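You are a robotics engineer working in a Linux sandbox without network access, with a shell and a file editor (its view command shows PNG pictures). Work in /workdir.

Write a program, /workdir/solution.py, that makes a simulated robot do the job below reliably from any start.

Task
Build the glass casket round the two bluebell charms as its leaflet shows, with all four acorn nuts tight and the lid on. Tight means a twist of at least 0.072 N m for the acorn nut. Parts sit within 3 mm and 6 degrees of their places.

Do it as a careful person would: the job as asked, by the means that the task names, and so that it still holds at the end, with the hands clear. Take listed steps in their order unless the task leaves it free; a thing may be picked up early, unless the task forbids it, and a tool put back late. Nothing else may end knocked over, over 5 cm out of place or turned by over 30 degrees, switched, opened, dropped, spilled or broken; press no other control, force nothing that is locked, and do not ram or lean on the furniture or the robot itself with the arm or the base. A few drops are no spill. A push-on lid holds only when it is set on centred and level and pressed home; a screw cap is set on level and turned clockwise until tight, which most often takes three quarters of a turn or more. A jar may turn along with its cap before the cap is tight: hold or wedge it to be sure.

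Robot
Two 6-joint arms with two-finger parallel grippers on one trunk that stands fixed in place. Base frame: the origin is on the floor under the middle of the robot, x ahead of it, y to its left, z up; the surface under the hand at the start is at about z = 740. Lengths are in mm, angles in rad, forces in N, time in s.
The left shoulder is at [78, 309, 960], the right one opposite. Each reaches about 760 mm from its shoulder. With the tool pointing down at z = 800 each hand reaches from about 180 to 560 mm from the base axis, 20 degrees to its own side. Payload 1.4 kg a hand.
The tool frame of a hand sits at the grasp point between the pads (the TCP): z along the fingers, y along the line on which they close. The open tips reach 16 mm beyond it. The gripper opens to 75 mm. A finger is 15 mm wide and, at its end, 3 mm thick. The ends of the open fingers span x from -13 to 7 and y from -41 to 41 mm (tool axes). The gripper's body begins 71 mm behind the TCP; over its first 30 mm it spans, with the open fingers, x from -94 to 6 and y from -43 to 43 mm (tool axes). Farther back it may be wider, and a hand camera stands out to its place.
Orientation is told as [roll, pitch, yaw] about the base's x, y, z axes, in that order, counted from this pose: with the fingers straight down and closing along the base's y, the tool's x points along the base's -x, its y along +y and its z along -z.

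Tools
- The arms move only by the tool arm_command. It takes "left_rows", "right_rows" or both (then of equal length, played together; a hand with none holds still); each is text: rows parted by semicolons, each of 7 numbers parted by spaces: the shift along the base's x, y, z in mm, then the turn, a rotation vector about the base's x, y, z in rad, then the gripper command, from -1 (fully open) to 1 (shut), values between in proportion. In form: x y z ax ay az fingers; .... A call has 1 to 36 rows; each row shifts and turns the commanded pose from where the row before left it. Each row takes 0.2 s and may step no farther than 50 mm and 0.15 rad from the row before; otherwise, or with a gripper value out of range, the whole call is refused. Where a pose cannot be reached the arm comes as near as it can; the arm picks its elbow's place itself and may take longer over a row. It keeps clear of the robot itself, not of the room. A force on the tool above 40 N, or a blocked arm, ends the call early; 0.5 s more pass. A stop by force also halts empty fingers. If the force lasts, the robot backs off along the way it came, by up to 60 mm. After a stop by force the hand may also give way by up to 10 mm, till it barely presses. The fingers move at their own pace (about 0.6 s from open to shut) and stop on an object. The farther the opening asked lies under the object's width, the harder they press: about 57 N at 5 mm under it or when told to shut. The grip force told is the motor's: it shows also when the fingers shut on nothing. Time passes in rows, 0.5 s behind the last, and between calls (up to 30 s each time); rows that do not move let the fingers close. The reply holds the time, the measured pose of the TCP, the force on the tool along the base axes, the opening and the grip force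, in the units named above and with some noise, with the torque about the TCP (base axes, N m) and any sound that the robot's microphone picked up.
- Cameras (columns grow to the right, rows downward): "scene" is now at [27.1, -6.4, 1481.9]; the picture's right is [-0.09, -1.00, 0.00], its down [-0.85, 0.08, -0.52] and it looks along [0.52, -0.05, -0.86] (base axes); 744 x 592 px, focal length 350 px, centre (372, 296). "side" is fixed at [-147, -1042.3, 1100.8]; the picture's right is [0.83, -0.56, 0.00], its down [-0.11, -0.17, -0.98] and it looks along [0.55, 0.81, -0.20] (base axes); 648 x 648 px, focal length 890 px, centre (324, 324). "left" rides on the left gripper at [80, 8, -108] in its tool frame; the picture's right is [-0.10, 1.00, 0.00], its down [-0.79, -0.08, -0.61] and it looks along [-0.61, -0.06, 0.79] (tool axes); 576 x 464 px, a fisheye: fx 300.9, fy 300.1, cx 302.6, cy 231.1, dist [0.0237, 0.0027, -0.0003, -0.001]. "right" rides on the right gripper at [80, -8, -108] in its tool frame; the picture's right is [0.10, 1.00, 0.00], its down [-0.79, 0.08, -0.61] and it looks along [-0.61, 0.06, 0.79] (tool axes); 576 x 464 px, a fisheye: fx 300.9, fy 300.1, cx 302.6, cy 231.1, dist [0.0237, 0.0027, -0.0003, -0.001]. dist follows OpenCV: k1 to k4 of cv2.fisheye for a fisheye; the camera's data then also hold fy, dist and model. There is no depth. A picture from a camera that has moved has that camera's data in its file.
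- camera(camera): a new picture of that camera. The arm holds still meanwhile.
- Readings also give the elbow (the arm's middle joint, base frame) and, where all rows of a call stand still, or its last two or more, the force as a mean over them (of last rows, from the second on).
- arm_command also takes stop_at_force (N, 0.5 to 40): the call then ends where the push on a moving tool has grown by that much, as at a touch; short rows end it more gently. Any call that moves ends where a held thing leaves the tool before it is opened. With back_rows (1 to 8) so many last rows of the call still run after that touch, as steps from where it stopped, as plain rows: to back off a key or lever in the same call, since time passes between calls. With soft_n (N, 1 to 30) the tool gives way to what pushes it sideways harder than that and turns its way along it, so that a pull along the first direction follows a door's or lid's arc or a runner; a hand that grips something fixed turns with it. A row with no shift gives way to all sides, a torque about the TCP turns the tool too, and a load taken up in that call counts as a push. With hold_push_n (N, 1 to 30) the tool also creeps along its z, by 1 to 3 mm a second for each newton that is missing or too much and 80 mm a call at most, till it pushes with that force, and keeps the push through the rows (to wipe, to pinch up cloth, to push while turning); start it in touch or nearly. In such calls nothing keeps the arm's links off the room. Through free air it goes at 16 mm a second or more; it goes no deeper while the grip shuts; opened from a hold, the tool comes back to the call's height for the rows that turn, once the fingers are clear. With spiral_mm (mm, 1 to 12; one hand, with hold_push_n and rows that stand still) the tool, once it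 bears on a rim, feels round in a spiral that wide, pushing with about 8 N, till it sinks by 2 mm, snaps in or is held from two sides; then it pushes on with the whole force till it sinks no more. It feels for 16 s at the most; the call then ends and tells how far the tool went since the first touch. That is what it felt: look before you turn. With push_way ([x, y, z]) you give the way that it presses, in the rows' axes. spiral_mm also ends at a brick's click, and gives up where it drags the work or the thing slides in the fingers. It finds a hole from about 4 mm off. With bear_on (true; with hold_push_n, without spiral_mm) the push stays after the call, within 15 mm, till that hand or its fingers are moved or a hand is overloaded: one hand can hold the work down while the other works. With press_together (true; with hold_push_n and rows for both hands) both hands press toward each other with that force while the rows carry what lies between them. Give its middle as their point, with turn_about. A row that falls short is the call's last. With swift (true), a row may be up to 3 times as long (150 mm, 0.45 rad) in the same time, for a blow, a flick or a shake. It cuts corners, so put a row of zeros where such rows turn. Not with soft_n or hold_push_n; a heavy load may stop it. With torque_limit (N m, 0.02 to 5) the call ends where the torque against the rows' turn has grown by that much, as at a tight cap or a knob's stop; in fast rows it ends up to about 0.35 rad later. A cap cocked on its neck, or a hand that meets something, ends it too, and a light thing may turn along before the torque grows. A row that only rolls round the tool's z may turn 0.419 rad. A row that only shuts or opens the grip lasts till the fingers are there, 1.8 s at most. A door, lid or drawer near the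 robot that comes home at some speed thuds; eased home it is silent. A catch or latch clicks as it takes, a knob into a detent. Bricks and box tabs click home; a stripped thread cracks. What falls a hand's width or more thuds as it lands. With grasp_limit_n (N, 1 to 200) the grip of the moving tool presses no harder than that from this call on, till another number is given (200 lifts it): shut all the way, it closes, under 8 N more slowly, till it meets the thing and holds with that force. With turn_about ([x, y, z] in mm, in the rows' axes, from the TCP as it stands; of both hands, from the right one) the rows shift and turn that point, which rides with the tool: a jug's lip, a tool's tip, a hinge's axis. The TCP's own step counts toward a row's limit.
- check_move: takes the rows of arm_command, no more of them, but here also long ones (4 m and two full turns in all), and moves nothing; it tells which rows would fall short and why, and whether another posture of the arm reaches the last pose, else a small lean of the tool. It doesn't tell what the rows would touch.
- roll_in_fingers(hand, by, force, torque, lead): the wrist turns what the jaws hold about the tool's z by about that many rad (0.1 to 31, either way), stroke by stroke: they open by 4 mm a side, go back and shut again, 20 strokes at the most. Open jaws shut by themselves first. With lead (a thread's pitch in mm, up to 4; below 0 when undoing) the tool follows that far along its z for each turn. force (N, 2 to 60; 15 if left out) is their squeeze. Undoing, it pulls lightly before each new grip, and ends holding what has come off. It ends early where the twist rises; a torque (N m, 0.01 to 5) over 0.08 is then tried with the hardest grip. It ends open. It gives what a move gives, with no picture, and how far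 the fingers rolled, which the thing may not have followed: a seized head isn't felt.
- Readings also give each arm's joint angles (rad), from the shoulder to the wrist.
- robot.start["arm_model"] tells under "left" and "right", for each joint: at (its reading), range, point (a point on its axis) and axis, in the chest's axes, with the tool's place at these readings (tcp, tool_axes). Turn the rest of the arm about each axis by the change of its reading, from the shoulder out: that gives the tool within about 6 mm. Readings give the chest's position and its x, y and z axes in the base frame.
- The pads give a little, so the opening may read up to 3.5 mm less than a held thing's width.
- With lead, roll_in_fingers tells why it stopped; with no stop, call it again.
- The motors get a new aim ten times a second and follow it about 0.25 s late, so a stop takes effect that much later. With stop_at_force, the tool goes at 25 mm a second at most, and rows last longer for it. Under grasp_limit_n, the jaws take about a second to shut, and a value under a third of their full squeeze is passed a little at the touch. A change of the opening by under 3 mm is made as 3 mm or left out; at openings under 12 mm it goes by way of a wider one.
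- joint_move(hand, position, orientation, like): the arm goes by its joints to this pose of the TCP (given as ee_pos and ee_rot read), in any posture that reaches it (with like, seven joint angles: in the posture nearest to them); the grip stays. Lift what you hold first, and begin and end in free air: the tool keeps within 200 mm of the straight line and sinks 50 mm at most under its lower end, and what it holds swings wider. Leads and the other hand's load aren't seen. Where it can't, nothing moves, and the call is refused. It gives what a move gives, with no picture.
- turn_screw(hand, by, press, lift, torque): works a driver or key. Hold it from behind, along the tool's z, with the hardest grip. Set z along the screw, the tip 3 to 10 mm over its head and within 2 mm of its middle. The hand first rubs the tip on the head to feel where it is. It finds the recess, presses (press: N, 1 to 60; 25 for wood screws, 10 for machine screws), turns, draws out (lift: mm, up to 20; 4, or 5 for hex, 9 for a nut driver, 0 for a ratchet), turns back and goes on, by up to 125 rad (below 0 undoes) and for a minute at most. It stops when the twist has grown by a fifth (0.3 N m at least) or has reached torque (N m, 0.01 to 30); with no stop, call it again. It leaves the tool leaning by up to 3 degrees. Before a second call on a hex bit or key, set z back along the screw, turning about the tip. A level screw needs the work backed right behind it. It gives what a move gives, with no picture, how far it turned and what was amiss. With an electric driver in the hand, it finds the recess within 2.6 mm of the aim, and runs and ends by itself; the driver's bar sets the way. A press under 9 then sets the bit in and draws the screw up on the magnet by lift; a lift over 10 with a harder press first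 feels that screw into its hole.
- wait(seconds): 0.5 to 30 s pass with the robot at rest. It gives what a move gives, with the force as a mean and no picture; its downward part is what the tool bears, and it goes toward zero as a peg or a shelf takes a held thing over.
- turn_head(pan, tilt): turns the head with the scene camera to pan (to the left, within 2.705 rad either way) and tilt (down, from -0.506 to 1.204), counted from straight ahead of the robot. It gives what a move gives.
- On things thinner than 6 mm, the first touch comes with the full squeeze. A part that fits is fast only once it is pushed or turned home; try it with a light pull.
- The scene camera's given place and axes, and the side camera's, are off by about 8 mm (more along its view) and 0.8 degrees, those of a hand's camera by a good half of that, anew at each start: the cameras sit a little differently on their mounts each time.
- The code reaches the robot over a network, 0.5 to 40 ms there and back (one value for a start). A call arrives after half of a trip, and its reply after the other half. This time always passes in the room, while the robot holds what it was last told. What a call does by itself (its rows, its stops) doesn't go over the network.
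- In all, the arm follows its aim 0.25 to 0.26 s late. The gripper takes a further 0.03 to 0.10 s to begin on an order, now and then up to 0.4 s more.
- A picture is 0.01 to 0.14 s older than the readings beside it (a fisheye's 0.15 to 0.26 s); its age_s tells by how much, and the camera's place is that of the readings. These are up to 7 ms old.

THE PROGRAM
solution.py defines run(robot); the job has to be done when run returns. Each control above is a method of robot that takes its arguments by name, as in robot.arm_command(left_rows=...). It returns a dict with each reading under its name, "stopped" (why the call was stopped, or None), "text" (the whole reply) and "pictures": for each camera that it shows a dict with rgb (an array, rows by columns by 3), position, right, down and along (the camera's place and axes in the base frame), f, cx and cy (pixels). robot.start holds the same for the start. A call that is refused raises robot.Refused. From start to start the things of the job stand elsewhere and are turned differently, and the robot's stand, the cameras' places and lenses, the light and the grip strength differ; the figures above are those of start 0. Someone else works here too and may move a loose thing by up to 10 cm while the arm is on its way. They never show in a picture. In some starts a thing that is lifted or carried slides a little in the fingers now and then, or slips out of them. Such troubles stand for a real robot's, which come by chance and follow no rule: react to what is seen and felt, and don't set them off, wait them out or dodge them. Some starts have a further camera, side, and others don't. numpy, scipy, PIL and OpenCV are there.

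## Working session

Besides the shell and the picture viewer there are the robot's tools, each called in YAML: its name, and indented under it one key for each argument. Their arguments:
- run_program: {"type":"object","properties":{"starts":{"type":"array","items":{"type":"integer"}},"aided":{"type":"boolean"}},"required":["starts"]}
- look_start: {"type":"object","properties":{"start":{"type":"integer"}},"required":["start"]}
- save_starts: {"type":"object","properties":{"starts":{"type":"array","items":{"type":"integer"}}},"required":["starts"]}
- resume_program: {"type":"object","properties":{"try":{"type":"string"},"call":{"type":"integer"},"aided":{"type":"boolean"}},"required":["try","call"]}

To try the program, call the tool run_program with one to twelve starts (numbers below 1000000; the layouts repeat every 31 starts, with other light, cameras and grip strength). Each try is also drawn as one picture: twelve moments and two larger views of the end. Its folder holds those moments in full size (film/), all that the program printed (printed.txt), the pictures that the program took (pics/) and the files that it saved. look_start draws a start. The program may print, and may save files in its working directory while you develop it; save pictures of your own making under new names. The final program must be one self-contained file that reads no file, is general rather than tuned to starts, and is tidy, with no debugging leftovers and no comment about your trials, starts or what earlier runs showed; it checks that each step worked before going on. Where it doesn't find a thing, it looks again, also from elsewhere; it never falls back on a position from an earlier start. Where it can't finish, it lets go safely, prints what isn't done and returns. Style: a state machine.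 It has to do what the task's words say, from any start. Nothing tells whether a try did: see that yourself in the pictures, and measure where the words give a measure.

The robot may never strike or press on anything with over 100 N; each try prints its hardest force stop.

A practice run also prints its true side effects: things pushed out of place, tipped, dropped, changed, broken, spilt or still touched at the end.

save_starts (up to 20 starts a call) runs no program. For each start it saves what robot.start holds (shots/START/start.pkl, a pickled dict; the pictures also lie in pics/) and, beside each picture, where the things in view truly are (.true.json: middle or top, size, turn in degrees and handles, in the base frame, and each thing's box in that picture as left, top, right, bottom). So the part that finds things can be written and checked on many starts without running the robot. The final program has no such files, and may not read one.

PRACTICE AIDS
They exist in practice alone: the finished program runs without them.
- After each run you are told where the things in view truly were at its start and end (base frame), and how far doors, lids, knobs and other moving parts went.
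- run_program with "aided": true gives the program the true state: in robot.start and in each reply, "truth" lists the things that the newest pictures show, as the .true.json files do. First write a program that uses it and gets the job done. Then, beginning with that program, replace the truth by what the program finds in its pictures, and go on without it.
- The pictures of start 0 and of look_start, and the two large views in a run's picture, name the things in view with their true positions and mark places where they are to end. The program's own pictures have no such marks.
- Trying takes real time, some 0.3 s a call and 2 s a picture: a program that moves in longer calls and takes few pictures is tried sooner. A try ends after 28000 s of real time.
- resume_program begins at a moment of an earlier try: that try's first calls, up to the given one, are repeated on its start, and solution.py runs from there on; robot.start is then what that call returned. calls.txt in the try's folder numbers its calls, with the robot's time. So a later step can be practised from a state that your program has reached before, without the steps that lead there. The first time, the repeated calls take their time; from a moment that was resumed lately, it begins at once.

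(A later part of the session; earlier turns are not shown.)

```bash
cd /workdir; cat src/j_nuts.py src/i_reach.py
```

```text
# ---------------------------------------------------------------- the acorn nuts

NUT_SEAT, THREAD, LEAD = POST_TOP + RIM_THICK, 4.4, 0.7
NUT_GRIPS = upright_nut_grips([0])
RIM_BARS = [(x, y) for x in (-25, 0, 25) for y in (-37.5, 37.5)] + [(x, y) for x in (-57.5, 57.5) for y in (-8, 8)]
SPINNING_GRIP, TIGHTENING_GRIP, TIGHT = 11, 40, 0.105
FREE_TURNS = 5.7


def stood_up(grip, spots):
    """Poses in which a lying nut, held with this grip, can be let go to stand: upright, or so nearly that it rights itself."""
    for lean in np.arange(0, 21, 5) * DEG:
        T = pose(ry(lean * np.sign(grip.pose[0, 2])), (0, 0, 6.2 * np.sin(lean)))
        if apply(T @ grip.pose, BULK_POINTS)[:, 2].min() > 9:
            for (spot, cost), yaw in itertools.product(spots, np.arange(18) * np.pi / 9):
                yield flat(*spot, TABLE, yaw) @ T, cost + 20 * lean


class Fastener(Gatherer):
    """Stands the nuts up, starts them on their studs, runs them down and tightens them."""

    def stud_place(self, stud):
        return apply(self.base.pose, (*stud, NUT_SEAT))

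    def stud_arm(self, stud):
        arm = self.nearest_arm(self.stud_place(stud))
        if not self.stroke_range(arm, stud):
            raise Trouble("a stud is out of reach")
        return arm

    def on_stud(self, stud, yaw, height=0.0):
        """Pose of a hand that holds a nut that high over the rim."""
        return flat(*self.stud_place(stud) + height * UP, yaw) @ NUT_GRIPS[0].pose

    def stroke_range(self, arm, stud):
        """The hand's yaws, in clockwise order, through the longest stroke that it can make round a stud."""
        yaws = arm.azimuth(self.stud_place(stud)) + np.arange(120, -121, -7.5) * DEG
        fine = [min(arm.spare(self.on_stud(stud, yaw, z)) for z in (-5, 27)) > 10
                and self.scene.clearance(placed(arm.side, self.on_stud(stud, yaw), BULK_POINTS), [arm.held]) > 1 for yaw in yaws]
        runs = [[yaw for yaw, _ in run] for good, run in itertools.groupby(zip(yaws, fine), lambda entry: entry[1]) if good]
        return max((run for run in runs if len(run) > 5), key=len, default=[])

    def uprighting(self, nut, arms):
        """A plan that stands a lying nut where one of the arms can take it from straight above."""
        ways = [(0, arm, grip) for arm in arms for grip in NUT_GRIPS[::2]]
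        spots = [(T[:2, 3], cost + onward_cost(ways, T)) for T, cost in self.spots(nut, 12, arms)]
        return plan(self, nut, lambda grip: stood_up(grip, spots), UPRIGHTING_GRIPS)

    def laying_ready(self, nut):
        """A plan that lays a lying nut down so that it can be stood up next."""
        choices = [grip for grip in UPRIGHTING_GRIPS if -0.55 < grip.tilt < 0 or grip.tilt > 0.75]
        poses = self.resting_poses(nut, [(0, arm, grip) for arm in self.arms for grip in choices])[:120]
        return plan(self, nut, [(T, cost + pick_cost(self, Thing("nut", T), [nut], choices)) for T, cost in poses])

    def plan_nut(self, nut, stud):
        """A plan that takes a nut upright to a stud, after standing it up and bringing it near as needed."""
        arm = self.stud_arm(stud)
        start = self.on_stud(stud, self.stroke_range(arm, stud)[1])
        for k in range(7):
            if not nut.studied:
                self.study(nut)
            if stands(nut):
                chosen = plan(self, nut, lambda grip: [(start @ inv(grip.pose), 0)], NUT_GRIPS, [arm])
                if chosen is not None and chosen.cost < 25 + 5 * k:
                    return chosen
                staging = None
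            else:
                staging = self.uprighting(nut, [arm]) or self.uprighting(nut, self.arms) or self.laying_ready(nut)
            staging = staging or plan(self, nut, self.resting_poses(nut, arms=[arm])) or plan(self, nut, self.resting_poses(nut))
            if staging is None:
                self.free(nut)
            else:
                self.shift_to(nut, staging)
        raise Trouble("a nut does not come to stand within reach")

    def turn(self, arm, stud, yaws, height, **options):
        return arm.send([forward(arm.side, arm.motors(self.on_stud(stud, yaw, height))) for yaw in yaws], **options)

    def twist_felt(self, arm):
        return self.reply[arm.name + "_wrist_torque"][2]

    def held_over(self, arm, stud):
        """Looks where the held nut is, counted from its seat on a stud."""
        arm.send([], hold=1)
        view = arm.look()
        register(view, self.base)
        return (view.pose @ inv(arm.mount) @ arm.hold)[:3, 3] - self.stud_place(stud)

    def start_nut(self, arm, stud):
        """Sets the held nut on its stud and gives it the first stroke. Lets go only where it is seen to be on the stud."""
        nut, yaws = arm.held, self.stroke_range(arm, stud)[1:]
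        for attempt in range(3):
            seat = inv(self.base.pose) @ self.on_stud(stud, yaws[0]) @ arm.hold
            seat[:3, 3] = (*stud, NUT_SEAT)
            goal = self.line_up(arm, seat, THREAD + 4 + 2 * attempt, 0.5)
            height = THREAD + press_down(arm, shift(z=THREAD) @ goal, 0, beyond=3)
            say('   on stud', height, dif(goal, arm.pose))
            axis = shift(*self.stud_place(stud))
            stroke = [axis @ flat(0, 0, height - 7, yaw - yaws[0]) @ inv(axis) @ goal for yaw in yaws]
            arm.send([forward(arm.side, arm.motors(T)) for T in stroke])
            miss, low = self.held_over(arm, stud), arm.pose
            arm.rise(4, 4)
            pulled = self.held_over(arm, stud)
            say('   started', miss, 'pulled', pulled - miss, dif(low, arm.pose), arm.push)
            caught = pulled[2] - miss[2] < 1.5
            if norm(miss[:2]) < 2.2 and height > THREAD - 2.5 or caught:
                press_down(arm, low, 0, beyond=1)
                nut.turned, nut.tried, arm.held = yaws[0] - yaws[-1], [], None
                self.base.parts[nut] = flat(*stud, NUT_SEAT, 0)
                self.base.put(self.base.pose)
                self.lift_off(arm, stud, yaws[-1])
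                return
            arm.rise(20, 6)
        raise Trouble("a nut does not go on its stud")

    def lift_off(self, arm, stud, yaw):
        arm.grip = 1 - NUT_GRIPS[0].opening / 37.5
        self.turn(arm, stud, [yaw], 1, hold=3)
        self.turn(arm, stud, [yaw], 27, hold=0)

    def regrip(self, arm, nut, stud, yaw, force):
        """From just above a nut on its stud, looks, comes down and shuts the hand on it. Gives the hand's height."""
        view, self.base.anchor = arm.look(), None
        if not sight(self, view, self.base, 12, 0.25) and not sight(self, view, self.base, within=60, turn=0.8):
            raise Lost(self.base)
        height = max(THREAD - LEAD * nut.turned / (2 * np.pi), 0) * 0.5 + 2.8
        arm.glide(self.on_stud(stud, yaw, height + 2), hold=1)
        arm.settle(self.on_stud(stud, yaw, height), (1.5, 1.5, 1.2), 1.0 * DEG, 3)
        arm.relax()
        if not 9 < arm.shut(force) < 16:
            self.lift_off(arm, stud, yaw)
            raise Lost(nut, "is not on its stud")
        return height

    def run_down(self, nut, stud):
        """Spins a started nut most of the way down, with a grip that slips before the casket would turn along."""
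        arm = self.stud_arm(stud)
        yaws = self.stroke_range(arm, stud)
        while nut.turned + yaws[0] - yaws[-1] < 2 * np.pi * FREE_TURNS:
            arm.grip = 1 - NUT_GRIPS[0].opening / 37.5
            arm.travel(self.on_stud(stud, yaws[0], 27))
            height = self.regrip(arm, nut, stud, yaws[0], SPINNING_GRIP)
            self.turn(arm, stud, yaws, height - 7)
            say('   stroke', self.twist_felt(arm), arm.gap, arm.force)
            nut.turned += yaws[0] - yaws[-1]
            self.lift_off(arm, stud, yaws[-1])
            yaws = self.stroke_range(arm, stud)

    def plan_steadying(self, arm, stud, shunned):
        """A short stroke, and a pose in which the other hand's shut fingers bear on the rim well away from it. With their cost."""
        helper, yaws, poses = self.other(arm), self.stroke_range(arm, stud), []
        strokes = [yaws[i:i + 9] for i in range(0, max(len(yaws) - 8, 1), 2)] if yaws else []
        swept = [cKDTree(np.vstack([placed(arm.side, self.on_stud(stud, yaw, z), BULK_POINTS) for yaw in stroke[::4] for z in (2, 27)]))
                 for stroke in strokes]
        for (x, y), yaw, lean in itertools.product(RIM_BARS * bool(yaws), np.arange(24) * np.pi / 12, np.arange(-50, 51, 10) * DEG):
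            T = hand_pose((0, 0, 0), heading(self.base.pose) + yaw, 0, lean)
            tips = apply(T, [(1, side, 16.5) for side in (-2.5, 2.5)])
            T[:3, 3] = self.stud_place((x, y)) - tips[tips[:, 2].argmin()]
            if norm(stud - (x, y)) > 90 and T[:2, 2] @ unit((self.stud_place(stud) - T[:3, 3])[:2]) > 0.3:
                askew = abs(np.cos(yaw) if abs(y) > 30 else np.sin(yaw))
                cost = reach_cost(helper, T) + 5 * askew + max(120 - norm(stud - (x, y)), 0) / 4
                poses.append((cost + 15 * shunned.count((arm, (x, y))), (x, y), T))
        chosen = (np.inf, None, None, None)
        for cost, bar, T in sorted(poses, key=lambda entry: entry[0]):
            if cost >= chosen[0]:
                break
            apart = [tree.query(placed(helper.side, T, BULK_POINTS))[0].min() for tree in swept]
            cost += max(110 - max(apart), 0) / 3 + room_cost(helper, T, 0, self.scene.one("rim"))
            if max(apart) > 40 and cost < chosen[0]:
                chosen = (cost, strokes[np.argmax(apart)], bar, inv(self.base.pose) @ T)
        return chosen

    def plan_tightening(self, nut, stud):
        """Which arm turns, through which yaws, and where the other one bears on the casket. What failed before is shunned."""
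        cost, yaws, bar, bearing, arm = min(((*self.plan_steadying(arm, stud, nut.tried), arm) for arm in self.arms), key=lambda way: way[0])
        if cost == np.inf:
            raise Trouble("no way to steady the casket")
        say('   steady', arm.name[0], stud, bar, round(cost))
        nut.tried.append((arm, bar))
        return arm, yaws, bearing

    def tighten(self, nut, stud):
        """Turns a nut in small steps until it is felt to be tight, while the other hand holds the casket down."""
        arm, yaws, bearing = self.plan_tightening(nut, stud)
        helper = self.other(arm)
        arm.grip, helper.grip = 1 - NUT_GRIPS[0].opening / 37.5, 1.0
        arm.travel(self.on_stud(stud, yaws[0], 27))
        arm.busy = helper.busy = True
        helper.travel(above(helper, self.base.pose @ bearing, 40))
        sight(self, helper.look(), self.base, 12, 0.25)
        helper.settle(shift(z=10) @ self.base.pose @ bearing, (1.5, 1.5, 3), 1.5 * DEG, 4)
        self.base.anchor = None
        miss = press_down(helper, self.base.pose @ bearing, 3, beyond=4)
        say('   helper', miss, dif(self.base.pose @ bearing, helper.pose), helper.force)
        if abs(miss) > 3.5:
            raise Trouble("the %s hand misses the rim" % helper.name)
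        drag = []
        for yaw in yaws:
            self.turn(arm, stud, [yaw], 27)
            drag.append(self.twist_felt(arm))
        say('   drag', np.round(drag, 3))
        tight = TIGHT + max(np.median(drag[1:]), 0.025)
        for _ in range(40):
            self.turn(arm, stud, yaws[::-1], 27)
            height, felt = self.regrip(arm, nut, stud, yaws[0], TIGHTENING_GRIP), []
            for yaw in yaws:
                self.turn(arm, stud, [yaw], height - 5)
                felt.append(self.twist_felt(arm))
                if len(felt) > 2 and min(felt[-2:]) > tight:
                    break
            say('   felt', felt, arm.gap)
            self.lift_off(arm, stud, yaw)
            if min(felt[-2:]) > tight:
                helper.rise(40)
                arm.busy = helper.busy = False
                return
        raise Trouble("a nut does not get tight")


# ---------------------------------------------------------------- things beyond reach

def hook_pose(place, direction, bar, aside, pitch, margin):
    """Pose of the rim round a place, with one bar on the table `margin` beyond it and the rest pitched up."""
    inner, half = (31, 51) if bar % 2 else (51, 31)
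    edge = flat(*place[:2], TABLE + 0.5, direction) @ shift(margin + 13, aside * (half - margin))
    return edge @ pose(ry(pitch)) @ shift(-inner - 13) @ pose(rz(-bar * np.pi / 2))


class Gatherer(Worker):
    """Brings into reach what lies too far: small things with the rim as a rake, panes by sliding their rack."""

    rack_home = None

    def free(self, thing):
        """Makes a thing that cannot be picked up as it lies easier to get at."""
        loose = [other for other in self.scene.all("cushion", "lid", *SMALL) if other is not thing and self.carrier(other) is None]
        for other in sorted(loose, key=lambda other: norm(other.place - thing.place))[:3]:
            if pick_cost(self, other) < np.inf and pick_cost(self, thing, [other]) < pick_cost(self, thing) - 5:
                return self.put_aside(other)
        thing.studied = False
        if thing.kind not in SMALL or self.carrier(self.scene.one("rim")) is not None:
            raise Trouble("the %s cannot be reached" % thing.kind)
        self.rake(thing)

    def free_run(self, arm, thing, direction):
        """The places through which a small thing can be drawn in that direction."""
        radius = 18 if thing.kind == "charm" else 10
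        ignore = self.scene.all(*SMALL) + self.scene.all("nut board") * bool(thing.corners()[:, 2].max() > TABLE + 17)
        run = thing.middle + np.outer(np.arange(0, 161, 8), rz(direction)[:, 0])
        room = self.scene.free_around(run, ignore)
        stop = (room < min(radius + 4, room[0] - 1)) | (np.array([arm.distance(p) for p in run]) < 570)
        return run[:np.r_[stop, True].argmax()]

    def rake_path(self, arm, grip, thing, start, run):
        """The rim's poses while it draws a thing along the run, as far as rim and hand stay clear."""
        skin, small, path, lift = Thing("rim", None).skin(), self.scene.all("rim", *SMALL), [], 0
        highest = 10 if thing.corners()[:, 2].max() > TABLE + 17 else 1.5
        for place in run:
            T = shift(*(place - run[0])) @ start
            while self.scene.clearance(apply(shift(z=lift) @ T, skin), small, table=False) < 1 and lift <= highest:
                lift += 1
            T = shift(z=lift) @ T
            hand = placed(arm.side, T @ grip.pose, hand_points(13))
            if lift > highest or self.scene.clearance(hand, small, table=False) < 1.5 or arm.spare(T @ grip.pose) < 8:
                break
            path.append(T)
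        return path

    def plan_rake(self, thing):
        """The best way to drop the rim over a thing and draw it nearer: a plan, and the rim's path."""
        rim, arm, radius = self.scene.one("rim"), self.nearest_arm(thing.middle), 17 if thing.kind == "charm" else 9
        outward, skin, starts = arm.azimuth(thing.middle), rim.skin(), []
        for grip in rake_grips():
            T = rim.pose @ grip.pose
            cost = reach_cost(arm, T) + room_cost(arm, T, grip.opening, rim, self.scene.all("rim board"))
            bars = [bar for bar in range(4) if rz(bar * np.pi / 2)[:, 0] @ grip.pose[:3, 3] < 0 and cost < np.inf]
            for bar, turn, aside, pitch, margin in itertools.product(
                    bars, np.arange(-48, 49, 8) * DEG, (-1, 0, 1), np.arange(0, 19, 3) * DEG, (3.5, 6, 10)):
                start = hook_pose(thing.middle, outward + turn, bar, aside, pitch, radius + margin)
                total = cost + reach_cost(arm, start @ grip.pose) * 1.5 + 25 / margin + 10 * pitch
                if total < np.inf and apply(start @ grip.pose, BULK_POINTS)[:, 2].min() > TABLE + 7:
                    starts.append((total, grip, start, outward + turn, margin))
        runs = {k: self.free_run(arm, thing, outward + np.pi + k * 8 * DEG) for k in range(-7, 8)}
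        chosen, route, least = None, None, np.inf
        for cost, grip, start, direction, margin in sorted(starts, key=lambda entry: entry[0]):
            if cost >= least:
                break
            landing = apply(start, skin)
            room = min(self.scene.clearance(landing, [rim, thing], table=False),
                       self.scene.clearance(landing, self.scene.all("rim", "nut board", "rim board", *SMALL), table=False) - 4)
            if room < 1:
                continue
            cost += max(4 - room, 0) + 4 * (thing.distance(landing).min() < 1)
            for k, run in runs.items():
                askew = abs(outward + k * 8 * DEG - direction)
                if askew > 25 * DEG or len(run) < 4 or cost + 8 * askew + max(arm.distance(run[-1]) - 610, 0) / 3 >= least:
                    continue
                path = self.rake_path(arm, grip, thing, start, run)
                end = run[max(len(path) - 2, 0)]
                total = cost + 8 * askew + max(arm.distance(end) - 610, 0) / 3
                if len(path) > 3 and total < least:
                    chosen, route, least = Plan(arm, grip, start, total), (path, end), total
        return chosen, route

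    def rake(self, thing):
        rim = self.scene.one("rim")
        chosen, route = self.plan_rake(thing)
        if chosen is None:
            raise Trouble("the %s cannot be raked" % thing.kind)
        path, end = route
        arm = self.fetch(rim, chosen)
        arm.travel(above(arm, path[0] @ inv(arm.hold), 30))
        self.check_hold(arm, arm.look(), 2)
        goals = [T @ inv(arm.hold) for T in path]
        if arm.spare(goals[0]) < 4:
            goals = [T @ chosen.grip.pose for T in path]
        arm.settle(shift(z=15) @ goals[0], (1.5, 1.5, 3), 1.0 * DEG, 5)
        say('   rake over', dif(goals[0], arm.pose), arm.spare(goals[0]))
        press_down(arm, goals[0], 0, beyond=3)
        say('   rake down', dif(goals[0], arm.pose)); arm.send([], hold=1); arm.look()
        for goal in goals[1:]:
            if arm.glide(shift(z=-1.5) @ goal, hold=0):
                break
        say('   rake end', dif(goals[-1], arm.pose)); arm.send([], hold=1); arm.look()
        arm.nudge(4 * unit(path[0][:3, 3] - path[-1][:3, 3]), hold=0)
        arm.rise(35)
        thing.put(shift(*(end - thing.middle)) @ thing.pose)
        for other in self.scene.all(*SMALL):
            other.studied &= norm(other.place - thing.place) > 150
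        self.set_down(arm, arm.origin)
        self.study(thing)

    def rack_cost(self, rack, T):
        """What speaks against sliding the rack to a pose."""
        step, footprint = between(rack.pose, T), np.array(frame(65, 95, 0, 16))
        way = [moved(rack.pose, step * u) for u in np.linspace(0, 1, 7)[1:]]
        points = np.vstack([apply(A, footprint) for A in way]) + 4 * UP
        now = self.scene.clearance(apply(rack.pose, footprint) + 4 * UP, [rack, *rack.parts], table=False)
        room = self.scene.clearance(points, [rack, *rack.parts], table=False)
        if room < min(4, now - 1) or self.scene.inside([T[:3, 3]])[0] < 55:
            return np.inf
        return max(15 - room, 0) / 3 + max(-self.scene.inside(apply(T, footprint)).min(), 0) / 8

    def plan_rack(self):
        """A plan that slides the rack to where the panes that are left can be picked up."""
        rack, targets, least = self.scene.one("rack"), [], np.inf
        pane = max(rack.parts, key=lambda pane: self.nearest_arm(pane.place).distance(pane.place))
        steps = itertools.product(range(-180, 21, 10), range(-150, 151, 15), [0], [0], [0], np.arange(-48, 49, 12) * DEG)
        for cost, step in sorted(((norm(step[:2]) / 12 + 8 * abs(step[5]), step) for step in steps)):
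            T = moved(rack.pose, np.array(step))
            there = T @ rack.parts[pane]
            arm = self.nearest_arm(there[:3, 3])
            if cost < least + 3 and arm.distance(there[:3, 3]) < 625:
                cost += min(grip.cost + 2 * reach_cost(arm, there @ grip.pose) for grip in grips(pane))
                cost += self.rack_cost(rack, T) if cost < least + 3 else np.inf
                if cost < np.inf:
                    targets.append((T, cost))
                    least = min(least, cost)
        chosen = plan(self, rack, targets, rail_grips())
        if chosen is None:
            inward = self.nearest_arm(rack.place).azimuth(rack.place) + np.pi
            targets = [shift(*45 * rz(inward + a)[:, 0]) @ rack.pose for a in (0, 0.3, -0.3, 0.6, -0.6)]
            chosen = plan(self, rack, [(T, self.rack_cost(rack, T) + k) for k, T in enumerate(targets)],
                          [grip for lean in (8, -8) for grip in rail_grips(lean * DEG)])
        return chosen

    def plan_rack_home(self):
        rack = self.scene.one("rack")
        step = between(self.rack_home, rack.pose)
        targets = [moved(self.rack_home, step * (*[min(left / norm(step[:3]), 1)] * 3, 0, 0, 0)) for left in (0, 12, 24, 34)]
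        return plan(self, rack, [(T, 2 * k + min(self.rack_cost(rack, T), 50)) for k, T in enumerate(targets)], rail_grips())

    def slide_rack(self, chosen):
        rack = self.scene.one("rack")
        if chosen is None:
            raise Trouble("no way to slide the rack")
        arm = self.take_hold(rack, chosen)
        self.rack_home = rack.pose if self.rack_home is None else self.rack_home
        start, goal = arm.pose, chosen.target @ inv(arm.hold)
        step = between(start, goal)
        count = int(max(norm(step[:3]) / 15, abs(step[5]) / 0.1)) + 1
        for u in np.r_[np.arange(1, count + 1) / count, 1]:
            if arm.glide(moved(start, step * u), pace=5, hold=0) or norm(arm.aim[:3, 3] - arm.reading[:3, 3]) > 18:
                break
        say('   slid', dif(goal, arm.pose), arm.force)
        release(arm, chosen.grip.opening, 65)
        rack.put(flat(*rack.place[:2], TABLE, heading(rack.pose)))
        self.look_again(arm, rack)
```

```bash
cd /workdir; cat src/k_builder.py; cat dev/main.py dev/dbg.py; cat lib.py | head -120
```

```text
# ---------------------------------------------------------------- the job

CUSHION_SEATS = [flat(0, 0, FLOOR, turn) for turn in HALVES]
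SLOTS = {"long pane": [flat(0, y, FLOOR, 0) for y in (37, -37)], "short pane": [flat(x, 0, FLOOR, np.pi / 2) for x in (57, -57)]}
RIM_SEATS = [flat(0, 0, POST_TOP, turn) for turn in HALVES]
LID_SEATS = [flat(0, 0, POST_TOP - 2, turn) for turn in HALVES]
BAIL_TIP, PANE_FACE = 35.2, 35.5
FOOTPRINT = np.array(patch(65, 45, 4, 16))
SETBACKS_IN_A_ROW, SETBACKS_IN_ALL, IDLE_STEPS = 10, 45, 40


class Builder(Fastener):
    """The states. Each does one piece of the job, checks it, and names the state that follows."""

    def __init__(self, robot):
        super().__init__(robot)
        self.nuts, self.tight = {}, set()
        self.lost, self.interrupted = [], None
        self.progress = self.setbacks = self.recent_setbacks = self.idle_steps = 0

    def step(self, state):
        self.attempt = None
        try:
            following = getattr(self, state)()
        except Exception as trouble:
            print("%s: %s" % (state, trouble))
            say(*[] if isinstance(trouble, Trouble) else [print(traceback.format_exc()[-900:])])
            self.note_setback(state, trouble)
            following = "recover"
        self.idle_steps += 1
        progress = sum(thing.seated for thing in self.scene.things) + len(self.tight)
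        if progress > self.progress:
            self.progress, self.recent_setbacks, self.idle_steps = progress, 0, 0
        stuck = self.recent_setbacks > SETBACKS_IN_A_ROW or self.setbacks > SETBACKS_IN_ALL or self.idle_steps > IDLE_STEPS
        return None if following is None or state == "give_up" else "give_up" if stuck else following

    def note_setback(self, state, trouble):
        self.setbacks, self.recent_setbacks = self.setbacks + 1, self.recent_setbacks + 1
        if isinstance(trouble, Lost) and trouble.thing not in self.lost:
            self.lost.append(trouble.thing)
        if self.attempt is not None:
            thing, chosen = self.attempt
            thing.failures.append((chosen.arm, chosen.grip))
        if state != "recover":
            self.interrupted = state

    def unseated(self, *kinds):
        return [thing for thing in self.scene.all(*kinds) if not thing.seated]

    def survey(self):
        self.take_stock()
        self.calibrate_arms()
        return "find_parts"

    def find_parts(self):
        if self.missing():
            self.search_table((self.scene.all("nut board") + [self.base])[0].place)
        return "place_base"

    def choose_site(self):
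        """A place for the casket where an upright hand reaches each stud, and the panes' and the rim's arms reach well."""
        loose, rack = self.scene.all("cushion", "lid", *SMALL), self.scene.one("rack")
        pane_arm, rim_arm = self.nearest_arm(rack.place), self.nearest_arm(self.scene.one("rim").place)
        sites, marks = [], np.c_[np.vstack([STUDS, (0, 37), (0, -37), (57, 0), (-57, 0)]), np.zeros(8)]
        for x, y, yaw in itertools.product(range(280, 471, 10), range(-160, 161, 10), np.arange(12) * np.pi / 12):
            T = flat(x, y, TABLE, yaw)
            points = apply(T, marks)[:, :2]
            studs = np.min([norm(points[:4] - shoulder(side)[:2], axis=1) for side in (1, -1)], axis=0)
            slots = norm(points[4:] - shoulder(pane_arm.side)[:2], axis=1)
            over = np.r_[studs - 415, (slots - 450) * 0.6, (rim_arm.distance((x, y)) - 470) * 0.6, (290 - points[:4, 0]) * 1.5]
            if studs.max() < 462:
                sites.append(((np.maximum(over, 0) ** 2).sum() / 150, T))
        chosen, least = None, np.inf
        for cost, T in sorted(sites, key=lambda site: site[0]):
            if cost >= least:
                break
            points = apply(T, FOOTPRINT)
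            edge = self.scene.inside(points).min()
            room = self.scene.clearance(points, [self.base, *loose], table=False)
            if min(edge, room) > 4:
                cost += max(20 - edge, 0) / 2 + max(25 - room, 0) / 3 + max(60 - rack.distance(points).min(), 0) / 6
                cost += sum(4 for thing in loose if thing.distance(points).min() < 20)
                chosen, least = (T, cost) if cost < least else (chosen, least)
        if chosen is None:
            raise Trouble("no room to build the casket")
        say('site', show(chosen), least)
        return Thing("base", chosen)

    def place_base(self):
        self.site = self.site or self.choose_site()
        miss = between(self.base.pose, self.site.pose)
        if norm(miss[:2]) < 10 and abs(wrap(miss[5], np.pi)) < 0.12:
            self.site = None
            return "fit_cushion"
        points = apply(self.site.pose, FOOTPRINT)
        in_the_way = [thing for thing in self.scene.all("cushion", "lid", *SMALL) if thing.distance(points).min() < 20]
        if in_the_way:
            self.put_aside(in_the_way[0])
            return "place_base"
        chosen = plan(self, self.base, [(self.site.pose @ pose(rz(turn)), 0) for turn in HALVES])
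        if chosen is None:
            self.free(self.base)
            return "place_base"
        self.shift_to(self.base, chosen)
        self.look_again(chosen.arm, self.base)
        return "place_base"

    def seat_of(self, chosen):
        return inv(self.base.pose) @ chosen.target

    def leave(self, arm, seat, opening, within):
        """Lets go of a part in the casket. It counts as seated if it is seen within those bounds (mm across, mm up, tilt, turn)."""
        thing = arm.held
        release(arm, opening, 50)
        self.base.parts[thing] = seat
        self.base.put(self.base.pose)
        found = self.inspect(arm, thing)
        miss = between(seat, found)
        bounds = np.minimum(np.array(within) * (1 + 0.2 * thing.misses), (2.8, 2.8, 5.5, 5.5))
        fits = (np.array([norm(miss[:2]), abs(miss[2]), norm(miss[3:5]) / DEG, abs(miss[5]) / DEG]) < bounds).all()
        if thing.kind == "charm":
            fits &= abs(apply(found, (BAIL_TIP, 0, 0))[1]) < PANE_FACE + 0.5 + 0.3 * thing.misses
        if not fits or thing.kind in ("cushion", "charm"):
            self.base.parts[thing] = found
            self.base.put(self.base.pose)
        if not fits:
            thing.misses += 1
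            raise Trouble("the %s is not in its place" % thing.kind)
        thing.seated = True

    def fit_cushion(self):
        for cushion in self.unseated("cushion"):
            chosen = self.plan_for(cushion, CUSHION_SEATS)
            seat, arm = self.seat_of(chosen), self.fetch(cushion, chosen)
            self.line_up(arm, seat, 3.5, 0.6)
            self.leave(arm, seat, 66, (1.8, 1.5, 2, 2.5))
        return "fit_charms"

    def charm_seats(self):
        """The free recesses. Both bails point the same way across the casket, and keep clear of the panes."""
        cushion, seats = self.base.parts[self.scene.one("cushion")], []
        for x, y, _ in apply(cushion, [(RECESS, 0, 0), (-RECESS, 0, 0)]):
            seats += [flat(x, np.clip(-0.8 * way, y - 0.6, y + 0.6), FLOOR + RECESS_FLOOR, way * np.pi / 2)
                      for way in (1, -1) if way * cushion[1, 3] < 0.6]
        for taken in (self.base.parts[charm] for charm in self.scene.all("charm") if charm.seated):
            seats = [seat for seat in seats if seat[0, 3] * taken[0, 3] < 0 < seat[1, 0] * taken[1, 0]]
        return seats

    def fit_charms(self):
        charms = self.unseated("charm")
        if not charms:
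            return "fit_panes"
        charm = min(charms, key=lambda charm: (norm((charm.place - self.base.place)[:2]) > 60, pick_cost(self, charm)))
        chosen = self.plan_for(charm, self.charm_seats())
        seat, arm = self.seat_of(chosen), self.fetch(charm, chosen)
        self.line_up(arm, seat, 3.8, 0.6)
        self.leave(arm, seat, 40, (2, 1.6, 3.5, 4))
        return "fit_charms"

    def fit_panes(self):
        rack, panes = self.scene.one("rack"), self.unseated(*SLOTS)
        if not panes:
            return "return_rack"
        taken = [self.base.parts[pane][:3, 3] for pane in self.scene.all(*SLOTS) if pane.seated]
        plans = [(plan(self, pane, [(self.base.pose @ slot @ pose(rz(turn)), 0) for slot in SLOTS[pane.kind] for turn in HALVES
                                    if all(norm(slot[:3, 3] - place) > 5 for place in taken)], end_cost=seating_cost), pane)
                 for pane in [pane for pane in panes if pane in self.base.parts] or panes]
        chosen, pane = min(plans, key=lambda entry: np.inf if entry[0] is None else entry[0].cost)
        if chosen is None or chosen.cost > 30 and pane in rack.parts:
            sliding = self.plan_rack() if pane in rack.parts else None
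            if sliding is not None or chosen is None:
                self.slide_rack(sliding)
                return "fit_panes"
        seat, arm = self.seat_of(chosen), self.fetch(pane, chosen)
        self.insert(arm, seat, POST_TOP - FLOOR, 0.5)
        self.leave(arm, seat, 12, (2.4, 2, 4, 4))
        return "fit_panes"

    def return_rack(self):
        if self.rack_home is None:
            return "gather_nuts"
        away = between(self.rack_home, self.scene.one("rack").pose)
        chosen = self.plan_rack_home() if norm(away[:2]) > 38 or abs(away[5]) > 22 * DEG else None
        if chosen is None:
            return "gather_nuts"
        self.slide_rack(chosen)
        return "return_rack"

    def gather_nuts(self):
        """Brings far nuts near while the rim is still there to rake with."""
        for nut in self.unseated("nut") if self.unseated("rim") else ():
            if pick_cost(self, nut) > 12:
                if not nut.studied:
                    self.study(nut)
                chosen = self.uprighting(nut, self.arms) or plan(self, nut, self.resting_poses(nut))
                if chosen is None or chosen.cost > 40:
                    self.free(nut)
                else:
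                    self.shift_to(nut, chosen)
                    self.study(nut)
                return "gather_nuts"
        return "fit_rim"

    def fit_rim(self):
        for rim in self.unseated("rim"):
            chosen = self.plan_for(rim, RIM_SEATS)
            seat, arm = self.seat_of(chosen), self.fetch(rim, chosen)
            self.insert(arm, seat, STUD_TOP - POST_TOP, 0.6)
            self.leave(arm, seat, 24, (2, 1.8, 2, 2))
        return "fit_nuts"

    def fit_nuts(self):
        for k, nut in self.nuts.items():
            self.run_down(nut, STUDS[k])
        free = [k for k in range(4) if k not in self.nuts]
        if not free:
            return "tighten_nuts"
        k, nut = min(itertools.product(free, self.unseated("nut")),
                     key=lambda pair: self.stud_arm(STUDS[pair[0]]).distance(pair[1].middle))
        self.start_nut(self.fetch(nut, self.plan_nut(nut, STUDS[k])), STUDS[k])
        self.nuts[k], nut.seated = nut, True
        return "fit_nuts"

    def tighten_nuts(self):
        for k in (0, 2, 1, 3):
            if self.nuts[k] not in self.tight:
                self.tighten(self.nuts[k], STUDS[k])
                self.tight.add(self.nuts[k])
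        return "fit_lid"

    def fit_lid(self):
        for lid in self.unseated("lid"):
            chosen = self.plan_for(lid, LID_SEATS)
            seat, arm = self.seat_of(chosen), self.fetch(lid, chosen)
            self.insert(arm, seat, 6, 0.6, 22)
            self.leave(arm, seat, 34, (2, 1.8, 2, 2.5))
        return "finish"

    def finish(self):
        for arm in self.arms:
            arm.grip = -1.0
            arm.park()
        return None

    def clear_hands(self):
        for arm in self.arms:
            if arm.busy or arm.room(arm.pose) < 10:
                if arm.held is None and arm.gap > 3:
                    arm.open_to(max(arm.gap, 26))
                arm.rise(40)
            arm.busy = False
        for arm in self.arms:
            if arm.held is not None:
                self.put_back(arm)

    def forget(self, thing):
        """Takes a charm or nut out of the scene, to be sought anew."""
        self.scene.things.remove(thing)
        self.base.parts.pop(thing, None)
        self.nuts = {k: nut for k, nut in self.nuts.items() if nut is not thing}

    def find_pane(self, pane):
        """Looks whether a pane has dropped into one of the casket's slots or back into its groove."""
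        rack = self.scene.one("rack")
        for holder, seats in ((self.base, SLOTS[pane.kind]), (rack, [rack.parts.get(pane, pane.groove)])):
            holder.parts.pop(pane, None)
            for seat in seats:
                if all(norm((seat - other)[:3, 3]) > 5 for other in holder.parts.values()):
                    T = holder.pose @ seat
                    view = self.look_at(T[:3, 3] + 25 * UP, wrap(heading(T) + np.pi / 2 - self.nearest_arm(T[:3, 3]).azimuth(T[:3, 3]), np.pi), 70)
                    sight(self, view, holder)
                    fit = best(refine([view], pane.shape, holder.pose @ seat @ shift(x), (6, 0.5, 0.5, 0.05, 0.005, 0.005), axes=T[:3, :3])
                               for x in (range(-18, 19, 6) if holder is rack else [0]))
                    say('   pane', holder.kind, fit.score, dif(T, fit.pose))
                    if fit.score > 0.4:
                        holder.parts[pane] = inv(holder.pose) @ fit.pose
                        return holder.put(holder.pose)
        raise Lost(pane, "is not found")

    def recover(self):
        """Gets the hands free and clear, and finds again what was lost."""
        self.clear_hands()
        near = self.base.place
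        while self.lost:
            thing = self.lost[-1]
            if thing.kind in SMALL and thing in self.scene.things:
                self.forget(thing)
                near = thing.middle
            elif thing.kind in PANES:
                self.find_pane(thing)
            elif thing.kind in LARGE:
                self.base.parts.pop(thing, None)
                self.find_again(thing)
            self.lost.pop()
        if self.interrupted != "survey" and self.missing():
            self.search_table(near, self.interrupted != "find_parts")
        return "fit_nuts" if self.interrupted == "tighten_nuts" else self.interrupted

    def give_up(self):
        lacking = [thing.kind for thing in self.unseated("cushion", "charm", *SLOTS, "rim", "nut", "lid")] + self.missing()
        print("Not done. Not in place: %s. Nuts tight: %d of 4." % (", ".join(lacking) or "nothing", len(self.tight)))
        self.clear_hands()
        return self.finish()


def run(robot):
    builder, state = Builder(robot), "survey"
    while state is not None:
        state = builder.step(state)
STOP_AT=globals().get('STOP_AT');START_AT=globals().get('START_AT')
_print=print
def print(*a):
    if a and not str(a[0]).startswith('['): tell(*a)
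    else: _print(*a)
@guarded
def run(robot):
    if robot.start['time']>0: w,state=restore(robot);state=START_AT or state;w.setbacks=0
    else: w,state=Builder(robot),'survey';pickle.dump(robot.last_truth,open('truth0.pkl','wb'))
    t0=time.time()
    while state is not None and state!=STOP_AT:
        say('STATE',state,round(time.time()-t0),getattr(w,'reply',{}).get('time'))
        state=w.step(state)
        checkpoint('%04d_%s'%(CALLS[0],state),(w,state))
        if w.setbacks>MAXSET: break
    tell('END',state,'setbacks',w.setbacks,'tight',len(w.tight),'seated',sum(t.seated for t in w.scene.things))
import pickle, time, traceback, io, base64, zlib
np.set_printoptions(precision=2, suppress=True, linewidth=170)
LOG=[]
CALLS=[0]
def say(*a): print('[%d]'%CALLS[0],*[np.round(x,2) if isinstance(x,(float,np.floating)) else x for x in a])
def show(T): return '(%.1f %.1f %.1f yaw %.1f slant %.1f)'%(*T[:3,3],heading(T)/DEG,slant(T)/DEG)
def dif(A,B):
    e=between(A,B);return '(%.2f %.2f %.2f | %.2f %.2f %.2f)'%(*e[:3],*e[3:]/DEG)
class Spy:
    def __init__(s,r): s.r=r; s.start=r.start; s.Refused=r.Refused; s.last_truth=None; s.see(r.start)
    def see(s,rep):
        if rep.get('truth'): s.last_truth=rep['truth']
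    def __getattr__(s,n):
        def f(**k):
            CALLS[0]+=1
            rep=getattr(s.r,n)(**k); s.see(rep)
            if rep.get('stopped'): say('STOP',n,rep['stopped'])
            if 'sound' in rep.get('text','') or 'hear' in rep.get('text',''): say('SOUND',[l for l in rep['text'].split('\n') if 'sound' in l or 'hear' in l])
            return rep
        return f
_look=Arm.look
def look(self,*a,**k):
    v=_look(self,*a,**k); v.index=CALLS[0]
    LOG.append(dict(index=v.index,arm=self.name,q=v.q,slack=v.slack,gap=v.gap,pose=v.pose,tool=self.pose,mount=self.mount,errors=self.errors.copy(),lens={k:x for k,x in v.picture.items()},
        things=[(t.kind,t.pose.copy()) for t in self.scene.things],hold=self.hold,truth=self.rig.robot.last_truth))
    LOG[-1]['lens']['rgb']=cv2.imencode('.png',v.rgb)[1]
    return v
Arm.look=look
def dump(): pickle.dump(LOG,open('log.pkl','wb'))
class _P(pickle.Pickler):
    def persistent_id(s,o):
        if isinstance(o,type) and globals().get(o.__name__) is o: return o.__name__
        if isinstance(o,Spy): return '!robot'
        if isinstance(o,View): return ('!view',{k:v for k,v in o.picture.items() if k!='rgb'},cv2.imencode('.png',o.hidden)[1].tobytes())
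def checkpoint(name,obj):
    f=io.BytesIO();_P(f).dump((CALLS[0],obj));open('ck_%s.pkl'%name,'wb').write(f.getvalue());say('CHECKPOINT',name)
def blank(lens,h):
    h=cv2.imdecode(np.frombuffer(h,np.uint8),0);v=View({**lens,'rgb':np.zeros(h.shape+(3,),np.uint8)});v.hidden=h;return v
def restore(robot,data=None):
    class U(pickle.Unpickler):
        def persistent_load(s,i): return robot if i=='!robot' else None if i=='!none' else blank(*i[1:]) if type(i) is tuple else globals()[i]
    CALLS[0],obj=U(io.BytesIO(data or zlib.decompress(base64.b64decode(RESUME[min(RESUME,key=lambda t:abs(t-robot.start['time']))])))).load()
    w=obj[0];old=w.__dict__.pop('seated',[])
    for t in w.scene.things: t.__dict__.setdefault('seated',t in old);t.__dict__.setdefault('failures',[])
    if not w.scene.all('guard'): w.scene.add('guard',np.eye(4))
    upgrade_arms(w)
    return obj
def upgrade_arms(w):
    if len(w.left.errors)==25: return
    for a in w.arms:
        a.errors=np.r_[a.errors,np.zeros(6)];a.middle=np.array([400.,300*a.side,950]);_,points,axes=chain(a.side,inverse(a.side,hand_pose(a.middle,0))[0]);a.trim=np.cross(axes,points-a.middle).T
    if w.sightings:
        old=np.array(w.anchors)[:,:3].copy()
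        for _ in range(3): w._solve()
        T=rigid_match(old,np.array(w.anchors)[:,:3])
        for t in w.scene.things+[w.site]*bool(w.site):
            if t.kind not in('slab','guard'): t.pose=T@t.pose
        w.head_error=T@w.head_error;w.scene.outline=apply(T,np.c_[w.scene.outline,0*w.scene.outline[:,0]])[:,:2].astype(np.float32)
def truth_of(robot,name): return [t for t in robot.last_truth if t['name']==name]
def truth_survey(rig):
    robot=rig.robot;sc=rig.scene
    for a in rig.arms: a.swing([hand_pose((230,470*a.side,970),.7*a.side)]);a.parked=True
    rig.call('turn_head',pan=0,tilt=.95);robot.camera(camera='scene')
    for n,k,z in(('casket base','base',740),('casket rim','rim',757),('casket lid','lid',740),('velvet cushion','cushion',740),('casket rim','rim board',740),('acorn board','nut board',740)):
        for t in truth_of(robot,n): sc.add(k,flat(*t['centre'][:2],z,(t['yaw']+90*(k=='nut board'))*DEG))
    ps=sorted(truth_of(robot,'long pane')+truth_of(robot,'short pane'),key=lambda t:t['centre'][0])
    c=np.mean([t['centre'] for t in ps],0);R=sc.add('rack',flat(*c[:2],740,ps[0]['yaw']*DEG))
    for k,t in enumerate(ps): R.parts[sc.add(t['name'],R.pose@shift(0,(k-1.5)*48,8))]=shift(0,(k-1.5)*48,8)
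    for t in truth_of(robot,'bluebell charm'):
        T=flat(*t['centre'][:2],t['centre'][2]-6,t['yaw']*DEG+np.pi/2);sc.add('charm',T)
    for t in truth_of(robot,'acorn nut'):
        sc.add('nut',shift(*t['centre'])@pose(rz(t['yaw']*DEG)@rx(t['tilt']*DEG))@shift(z=-9))
def guarded(f):
    def run(robot):
        t0=time.time()
        try: f(Spy(robot))
        except Exception: print(traceback.format_exc()[-600:])
        finally: dump();say('real time',time.time()-t0)
    return run
MOVES=[]
_send=Arm.send
def send(self,aims,hold=2,**o):
    q0=self.q;r=_send(self,aims,hold,**o)
    MOVES.append(dict(call=CALLS[0],arm=self.name,known=self.aim_known,q0=q0,q=self.q,qa=inverse(self.side,self.aim)[0],n=len(aims),hold=hold,force=self.force,pose=self.pose,gap=self.gap,opt=o));return r
Arm.send=send
_dump=dump
def dump(): _dump();pickle.dump(MOVES,open('moves.pkl','wb'))
_sight=sight
def sight(rig,view,thing,*a,**k):
    old=thing.pose;an=thing.anchor;r=_sight(rig,view,thing,*a,**k)
    if not QUIET or not r: say('sight',view.arm.name,thing.kind,r,dif(old,thing.pose),an,thing.anchor)
    return r
QUIET=False
_say=say
DETAIL=[]
def say(*a):
    line='[%d] '%CALLS[0]+' '.join(str(np.round(x,2) if isinstance(x,(float,np.floating)) else x) for x in a)
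    DETAIL.append(line)
    if not QUIET: print(line)
def tell(*a): say(*a);QUIET and print(DETAIL[-1])
_dump2=dump
def dump(): _dump2();open('detail.txt','w').write('\n'.join(DETAIL)+'\n')
def sight(rig,view,thing,*a,**k):
    old=thing.pose;an=thing.anchor;r=_sight(rig,view,thing,*a,**k);say('sight',view.arm.name,thing.kind,r,dif(old,thing.pose),an,thing.anchor);return r
import glob,pickle,json,sys,os,time
for f in sorted(glob.glob('/workdir/src/*.py')): exec(compile(open(f).read(),f,'exec'))
np.set_printoptions(precision=2,suppress=True,linewidth=170)
from mont import montage
def show(T): return '(%.1f %.1f %.1f yaw %.1f slant %.1f)'%(*T[:3,3],heading(T)/DEG,slant(T)/DEG)
_logs={}
def logof(run):
    if run not in _logs: _logs[run]={e['index']:e for e in pickle.load(open(f'/workdir/runs/{run}/log.pkl','rb'))}
    return _logs[run]
def getview(run,i):
    e=logof(run)[i]
    if 'rgb' not in e['lens']: return oldview(run,i)
    v=View({**e['lens'],'rgb':cv2.imdecode(e['lens']['rgb'],1)});v.pose=e['pose'];v.e=e;v.gap=e['gap'];v.tool=e['tool'];v.index=i
    v.things={}
    for k,T in e['things']: v.things.setdefault(k,[]).append(T)
    for s in gripper_solids(e['gap']): v.hide(apply(inv(e['mount']),s))
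    return v
def dif(A,B):
    e=between(A,B);return '(%.2f %.2f %.2f | %.2f %.2f %.2f)'%(*e[:3],*e[3:]/DEG)
def bgr(v): return np.ascontiguousarray(v.rgb[...,::-1])
def sheet(run,idx,cols=3,sc=1):
    ims=[]
    for i in idx or logof(run):
        a=bgr(getview(run,i));cv2.putText(a,str(i),(5,22),0,.7,(0,0,255),2);ims.append(a)
    montage(ims,cols,sc=sc)
def picfile(run,i):
    calls=[l.split() for l in open(f'/workdir/runs/{run}/calls.txt')];cams=[int(c[0]) for c in calls if 'camera' in c]
    fs=sorted([f for f in glob.glob(f'/workdir/runs/{run}/pics/*.png') if int(os.path.basename(f).split('_')[0])>0],key=lambda f:int(os.path.basename(f).split('_')[0]))
    if len(fs)==len(cams): return fs[cams.index(i)]
    p=logof(run)[i]['lens']['position']
    return min(fs,key=lambda f:norm(np.array(json.load(open(f[:-4]+'.json')).get('position',(0,0,0)))-p))
def oldview(run,i):
    e=logof(run)[i];f=picfile(run,i)
    v=View({**e['lens'],'rgb':np.ascontiguousarray(cv2.imread(f)[...,::-1])});v.pose=e['pose'];v.e=e
    if 'mount' in e:
        v.gap=e['gap']
        for s in gripper_solids(e['gap']): v.hide(apply(inv(e['mount']),s))
    return v
def zoom(v,box,s,gain=1.3):
    x0,y0,x1,y1=box
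    a=cv2.warpAffine(np.ascontiguousarray(v.rgb[...,::-1]),np.array([[1/s,0,x0],[0,1/s,y0]]),(int((x1-x0)*s),int((y1-y0)*s)),flags=cv2.INTER_CUBIC|cv2.WARP_INVERSE_MAP)
    return (255*(a/255.)**(1/gain)).astype(np.uint8)
def dots(a,uv,box,s,col,r=1):
    for u in np.reshape(uv,(-1,2)): cv2.circle(a,tuple(np.round((u-box[:2])*s*8).astype(int)),int(8*r),col,-1,cv2.LINE_AA,3)
def draw(v,shape,T,s=None,box=None,gain=1.3,W=750):
    P,uv,t,n=edge_pixels(v,shape,T);off,st=nearest_edges(v,uv,t,n,2,1)
    box=np.array((*(uv.min(0)-10),*(uv.max(0)+10)) if box is None else box,float)
    s=s or W/max(box[2]-box[0],(box[3]-box[1])*1.3)
    a=zoom(v,box,s,gain);ok=(abs(off)<.7)&(st>0);dots(a,uv[ok],box,s,(0,255,0));dots(a,uv[~ok],box,s,(0,0,255));return a
def moves(run,lo=0,hi=1e9):
    for m in pickle.load(open(f'/workdir/runs/{run}/moves.pkl','rb')):
        if lo<=m['call']<=hi:
            s=1 if m['arm']=='left' else -1
            a=forward(s,m['qa']);r=forward(s,m['q'])
            print(m['call'],m['arm'][0],'K' if m['known'] else '?',m['n'],m['hold'],np.round(m['pose'][:3,3],1),'lag',np.round(r[:3,3]-a[:3,3],1),'F',m['force'],m['gap'],m['opt'] or '')
def load(path):
    G=globals()
    class U(pickle.Unpickler):
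        def persistent_load(s,i): return None if i in('!robot','!none') or type(i) is tuple else G[i]
    return U(open('/workdir/runs/'+path,'rb')).load()[1]
def plot(sc,extra=(),s=1.0,pts=()):
    a=np.full((int(800*s),int(1300*s),3),255,np.uint8)
    px=lambda P:np.round(np.c_[(550-P[:,1])*s,(900-P[:,0])*s]).astype(np.int32)
    if sc.outline is not None: cv2.polylines(a,[px(np.array(sc.outline))],True,(255,120,0),1)
    for side in(1,-1):
        for r in(460,525,680): cv2.circle(a,tuple(px(shoulder(side)[None])[0].tolist()),int(r*s),(220,220,220),1)
    for t in list(sc.things)+list(extra):
        for lo,hi in t.solids: cv2.polylines(a,[cv2.convexHull(px(apply(t.pose,box_corners(lo,hi))))],True,(0,0,255) if t in extra else (0,0,0) if t.kind in SOLIDS else (0,150,0),1)
    for p in pts: cv2.circle(a,tuple(px(np.array(p)[None])[0].tolist()),3,(255,0,255),-1)
    return a
def world(v):
    sc=Scene();sc.things=[Thing(k,T) for k,T in v.e['things']];b=sc.one('base')
    for t in sc.things:
        s=inv(b.pose)@t.pose
        if t is not b and t.kind in('cushion','charm','long pane','short pane','rim','nut') and (abs(s[:2,3])<(62,42)).all() and 5<s[2,3]<63 and not(v.e['hold'] is not None and norm((v.tool@v.e['hold'])[:3,3]-t.place)<4 and v.gap<60): b.parts[t]=s
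    return sc
def heldthing(v,sc): return min(sc.things,key=lambda t:norm((v.tool@v.e['hold'])[:3,3]-t.place))
def isheld(v,sc):
    if v.e['hold'] is None or v.gap>62: return None
    h=heldthing(v,sc);return h if norm((v.tool@v.e['hold'])[:3,3]-h.place)<.01 else None
def upgrade(w):
    old=w.__dict__.pop('seated',[])
    for t in w.scene.things:
        t.__dict__.setdefault('seated',t in old);t.__dict__.setdefault('failures',[])
    if not w.scene.all('guard'): w.scene.add('guard',np.eye(4))
    return w
_load=load
def load(path):
    w,s=_load(path);return upgrade(w),s
def upgrade_arms(w):
    if len(w.left.errors)==25: return
    for a in w.arms:
        a.errors=np.r_[a.errors,np.zeros(6)];a.middle=np.array([400.,300*a.side,950]);_,points,axes=chain(a.side,inverse(a.side,hand_pose(a.middle,0))[0]);a.trim=np.cross(axes,points-a.middle).T
    if w.sightings:
        old=np.array(w.anchors)[:,:3].copy()
        for _ in range(3): w._solve()
        T=rigid_match(old,np.array(w.anchors)[:,:3])
        for t in w.scene.things+[w.site]*bool(w.site):
            if t.kind not in('slab','guard'): t.pose=T@t.pose
        w.head_error=T@w.head_error;w.scene.outline=apply(T,np.c_[w.scene.outline,0*w.scene.outline[:,0]])[:,:2].astype(np.float32)
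```

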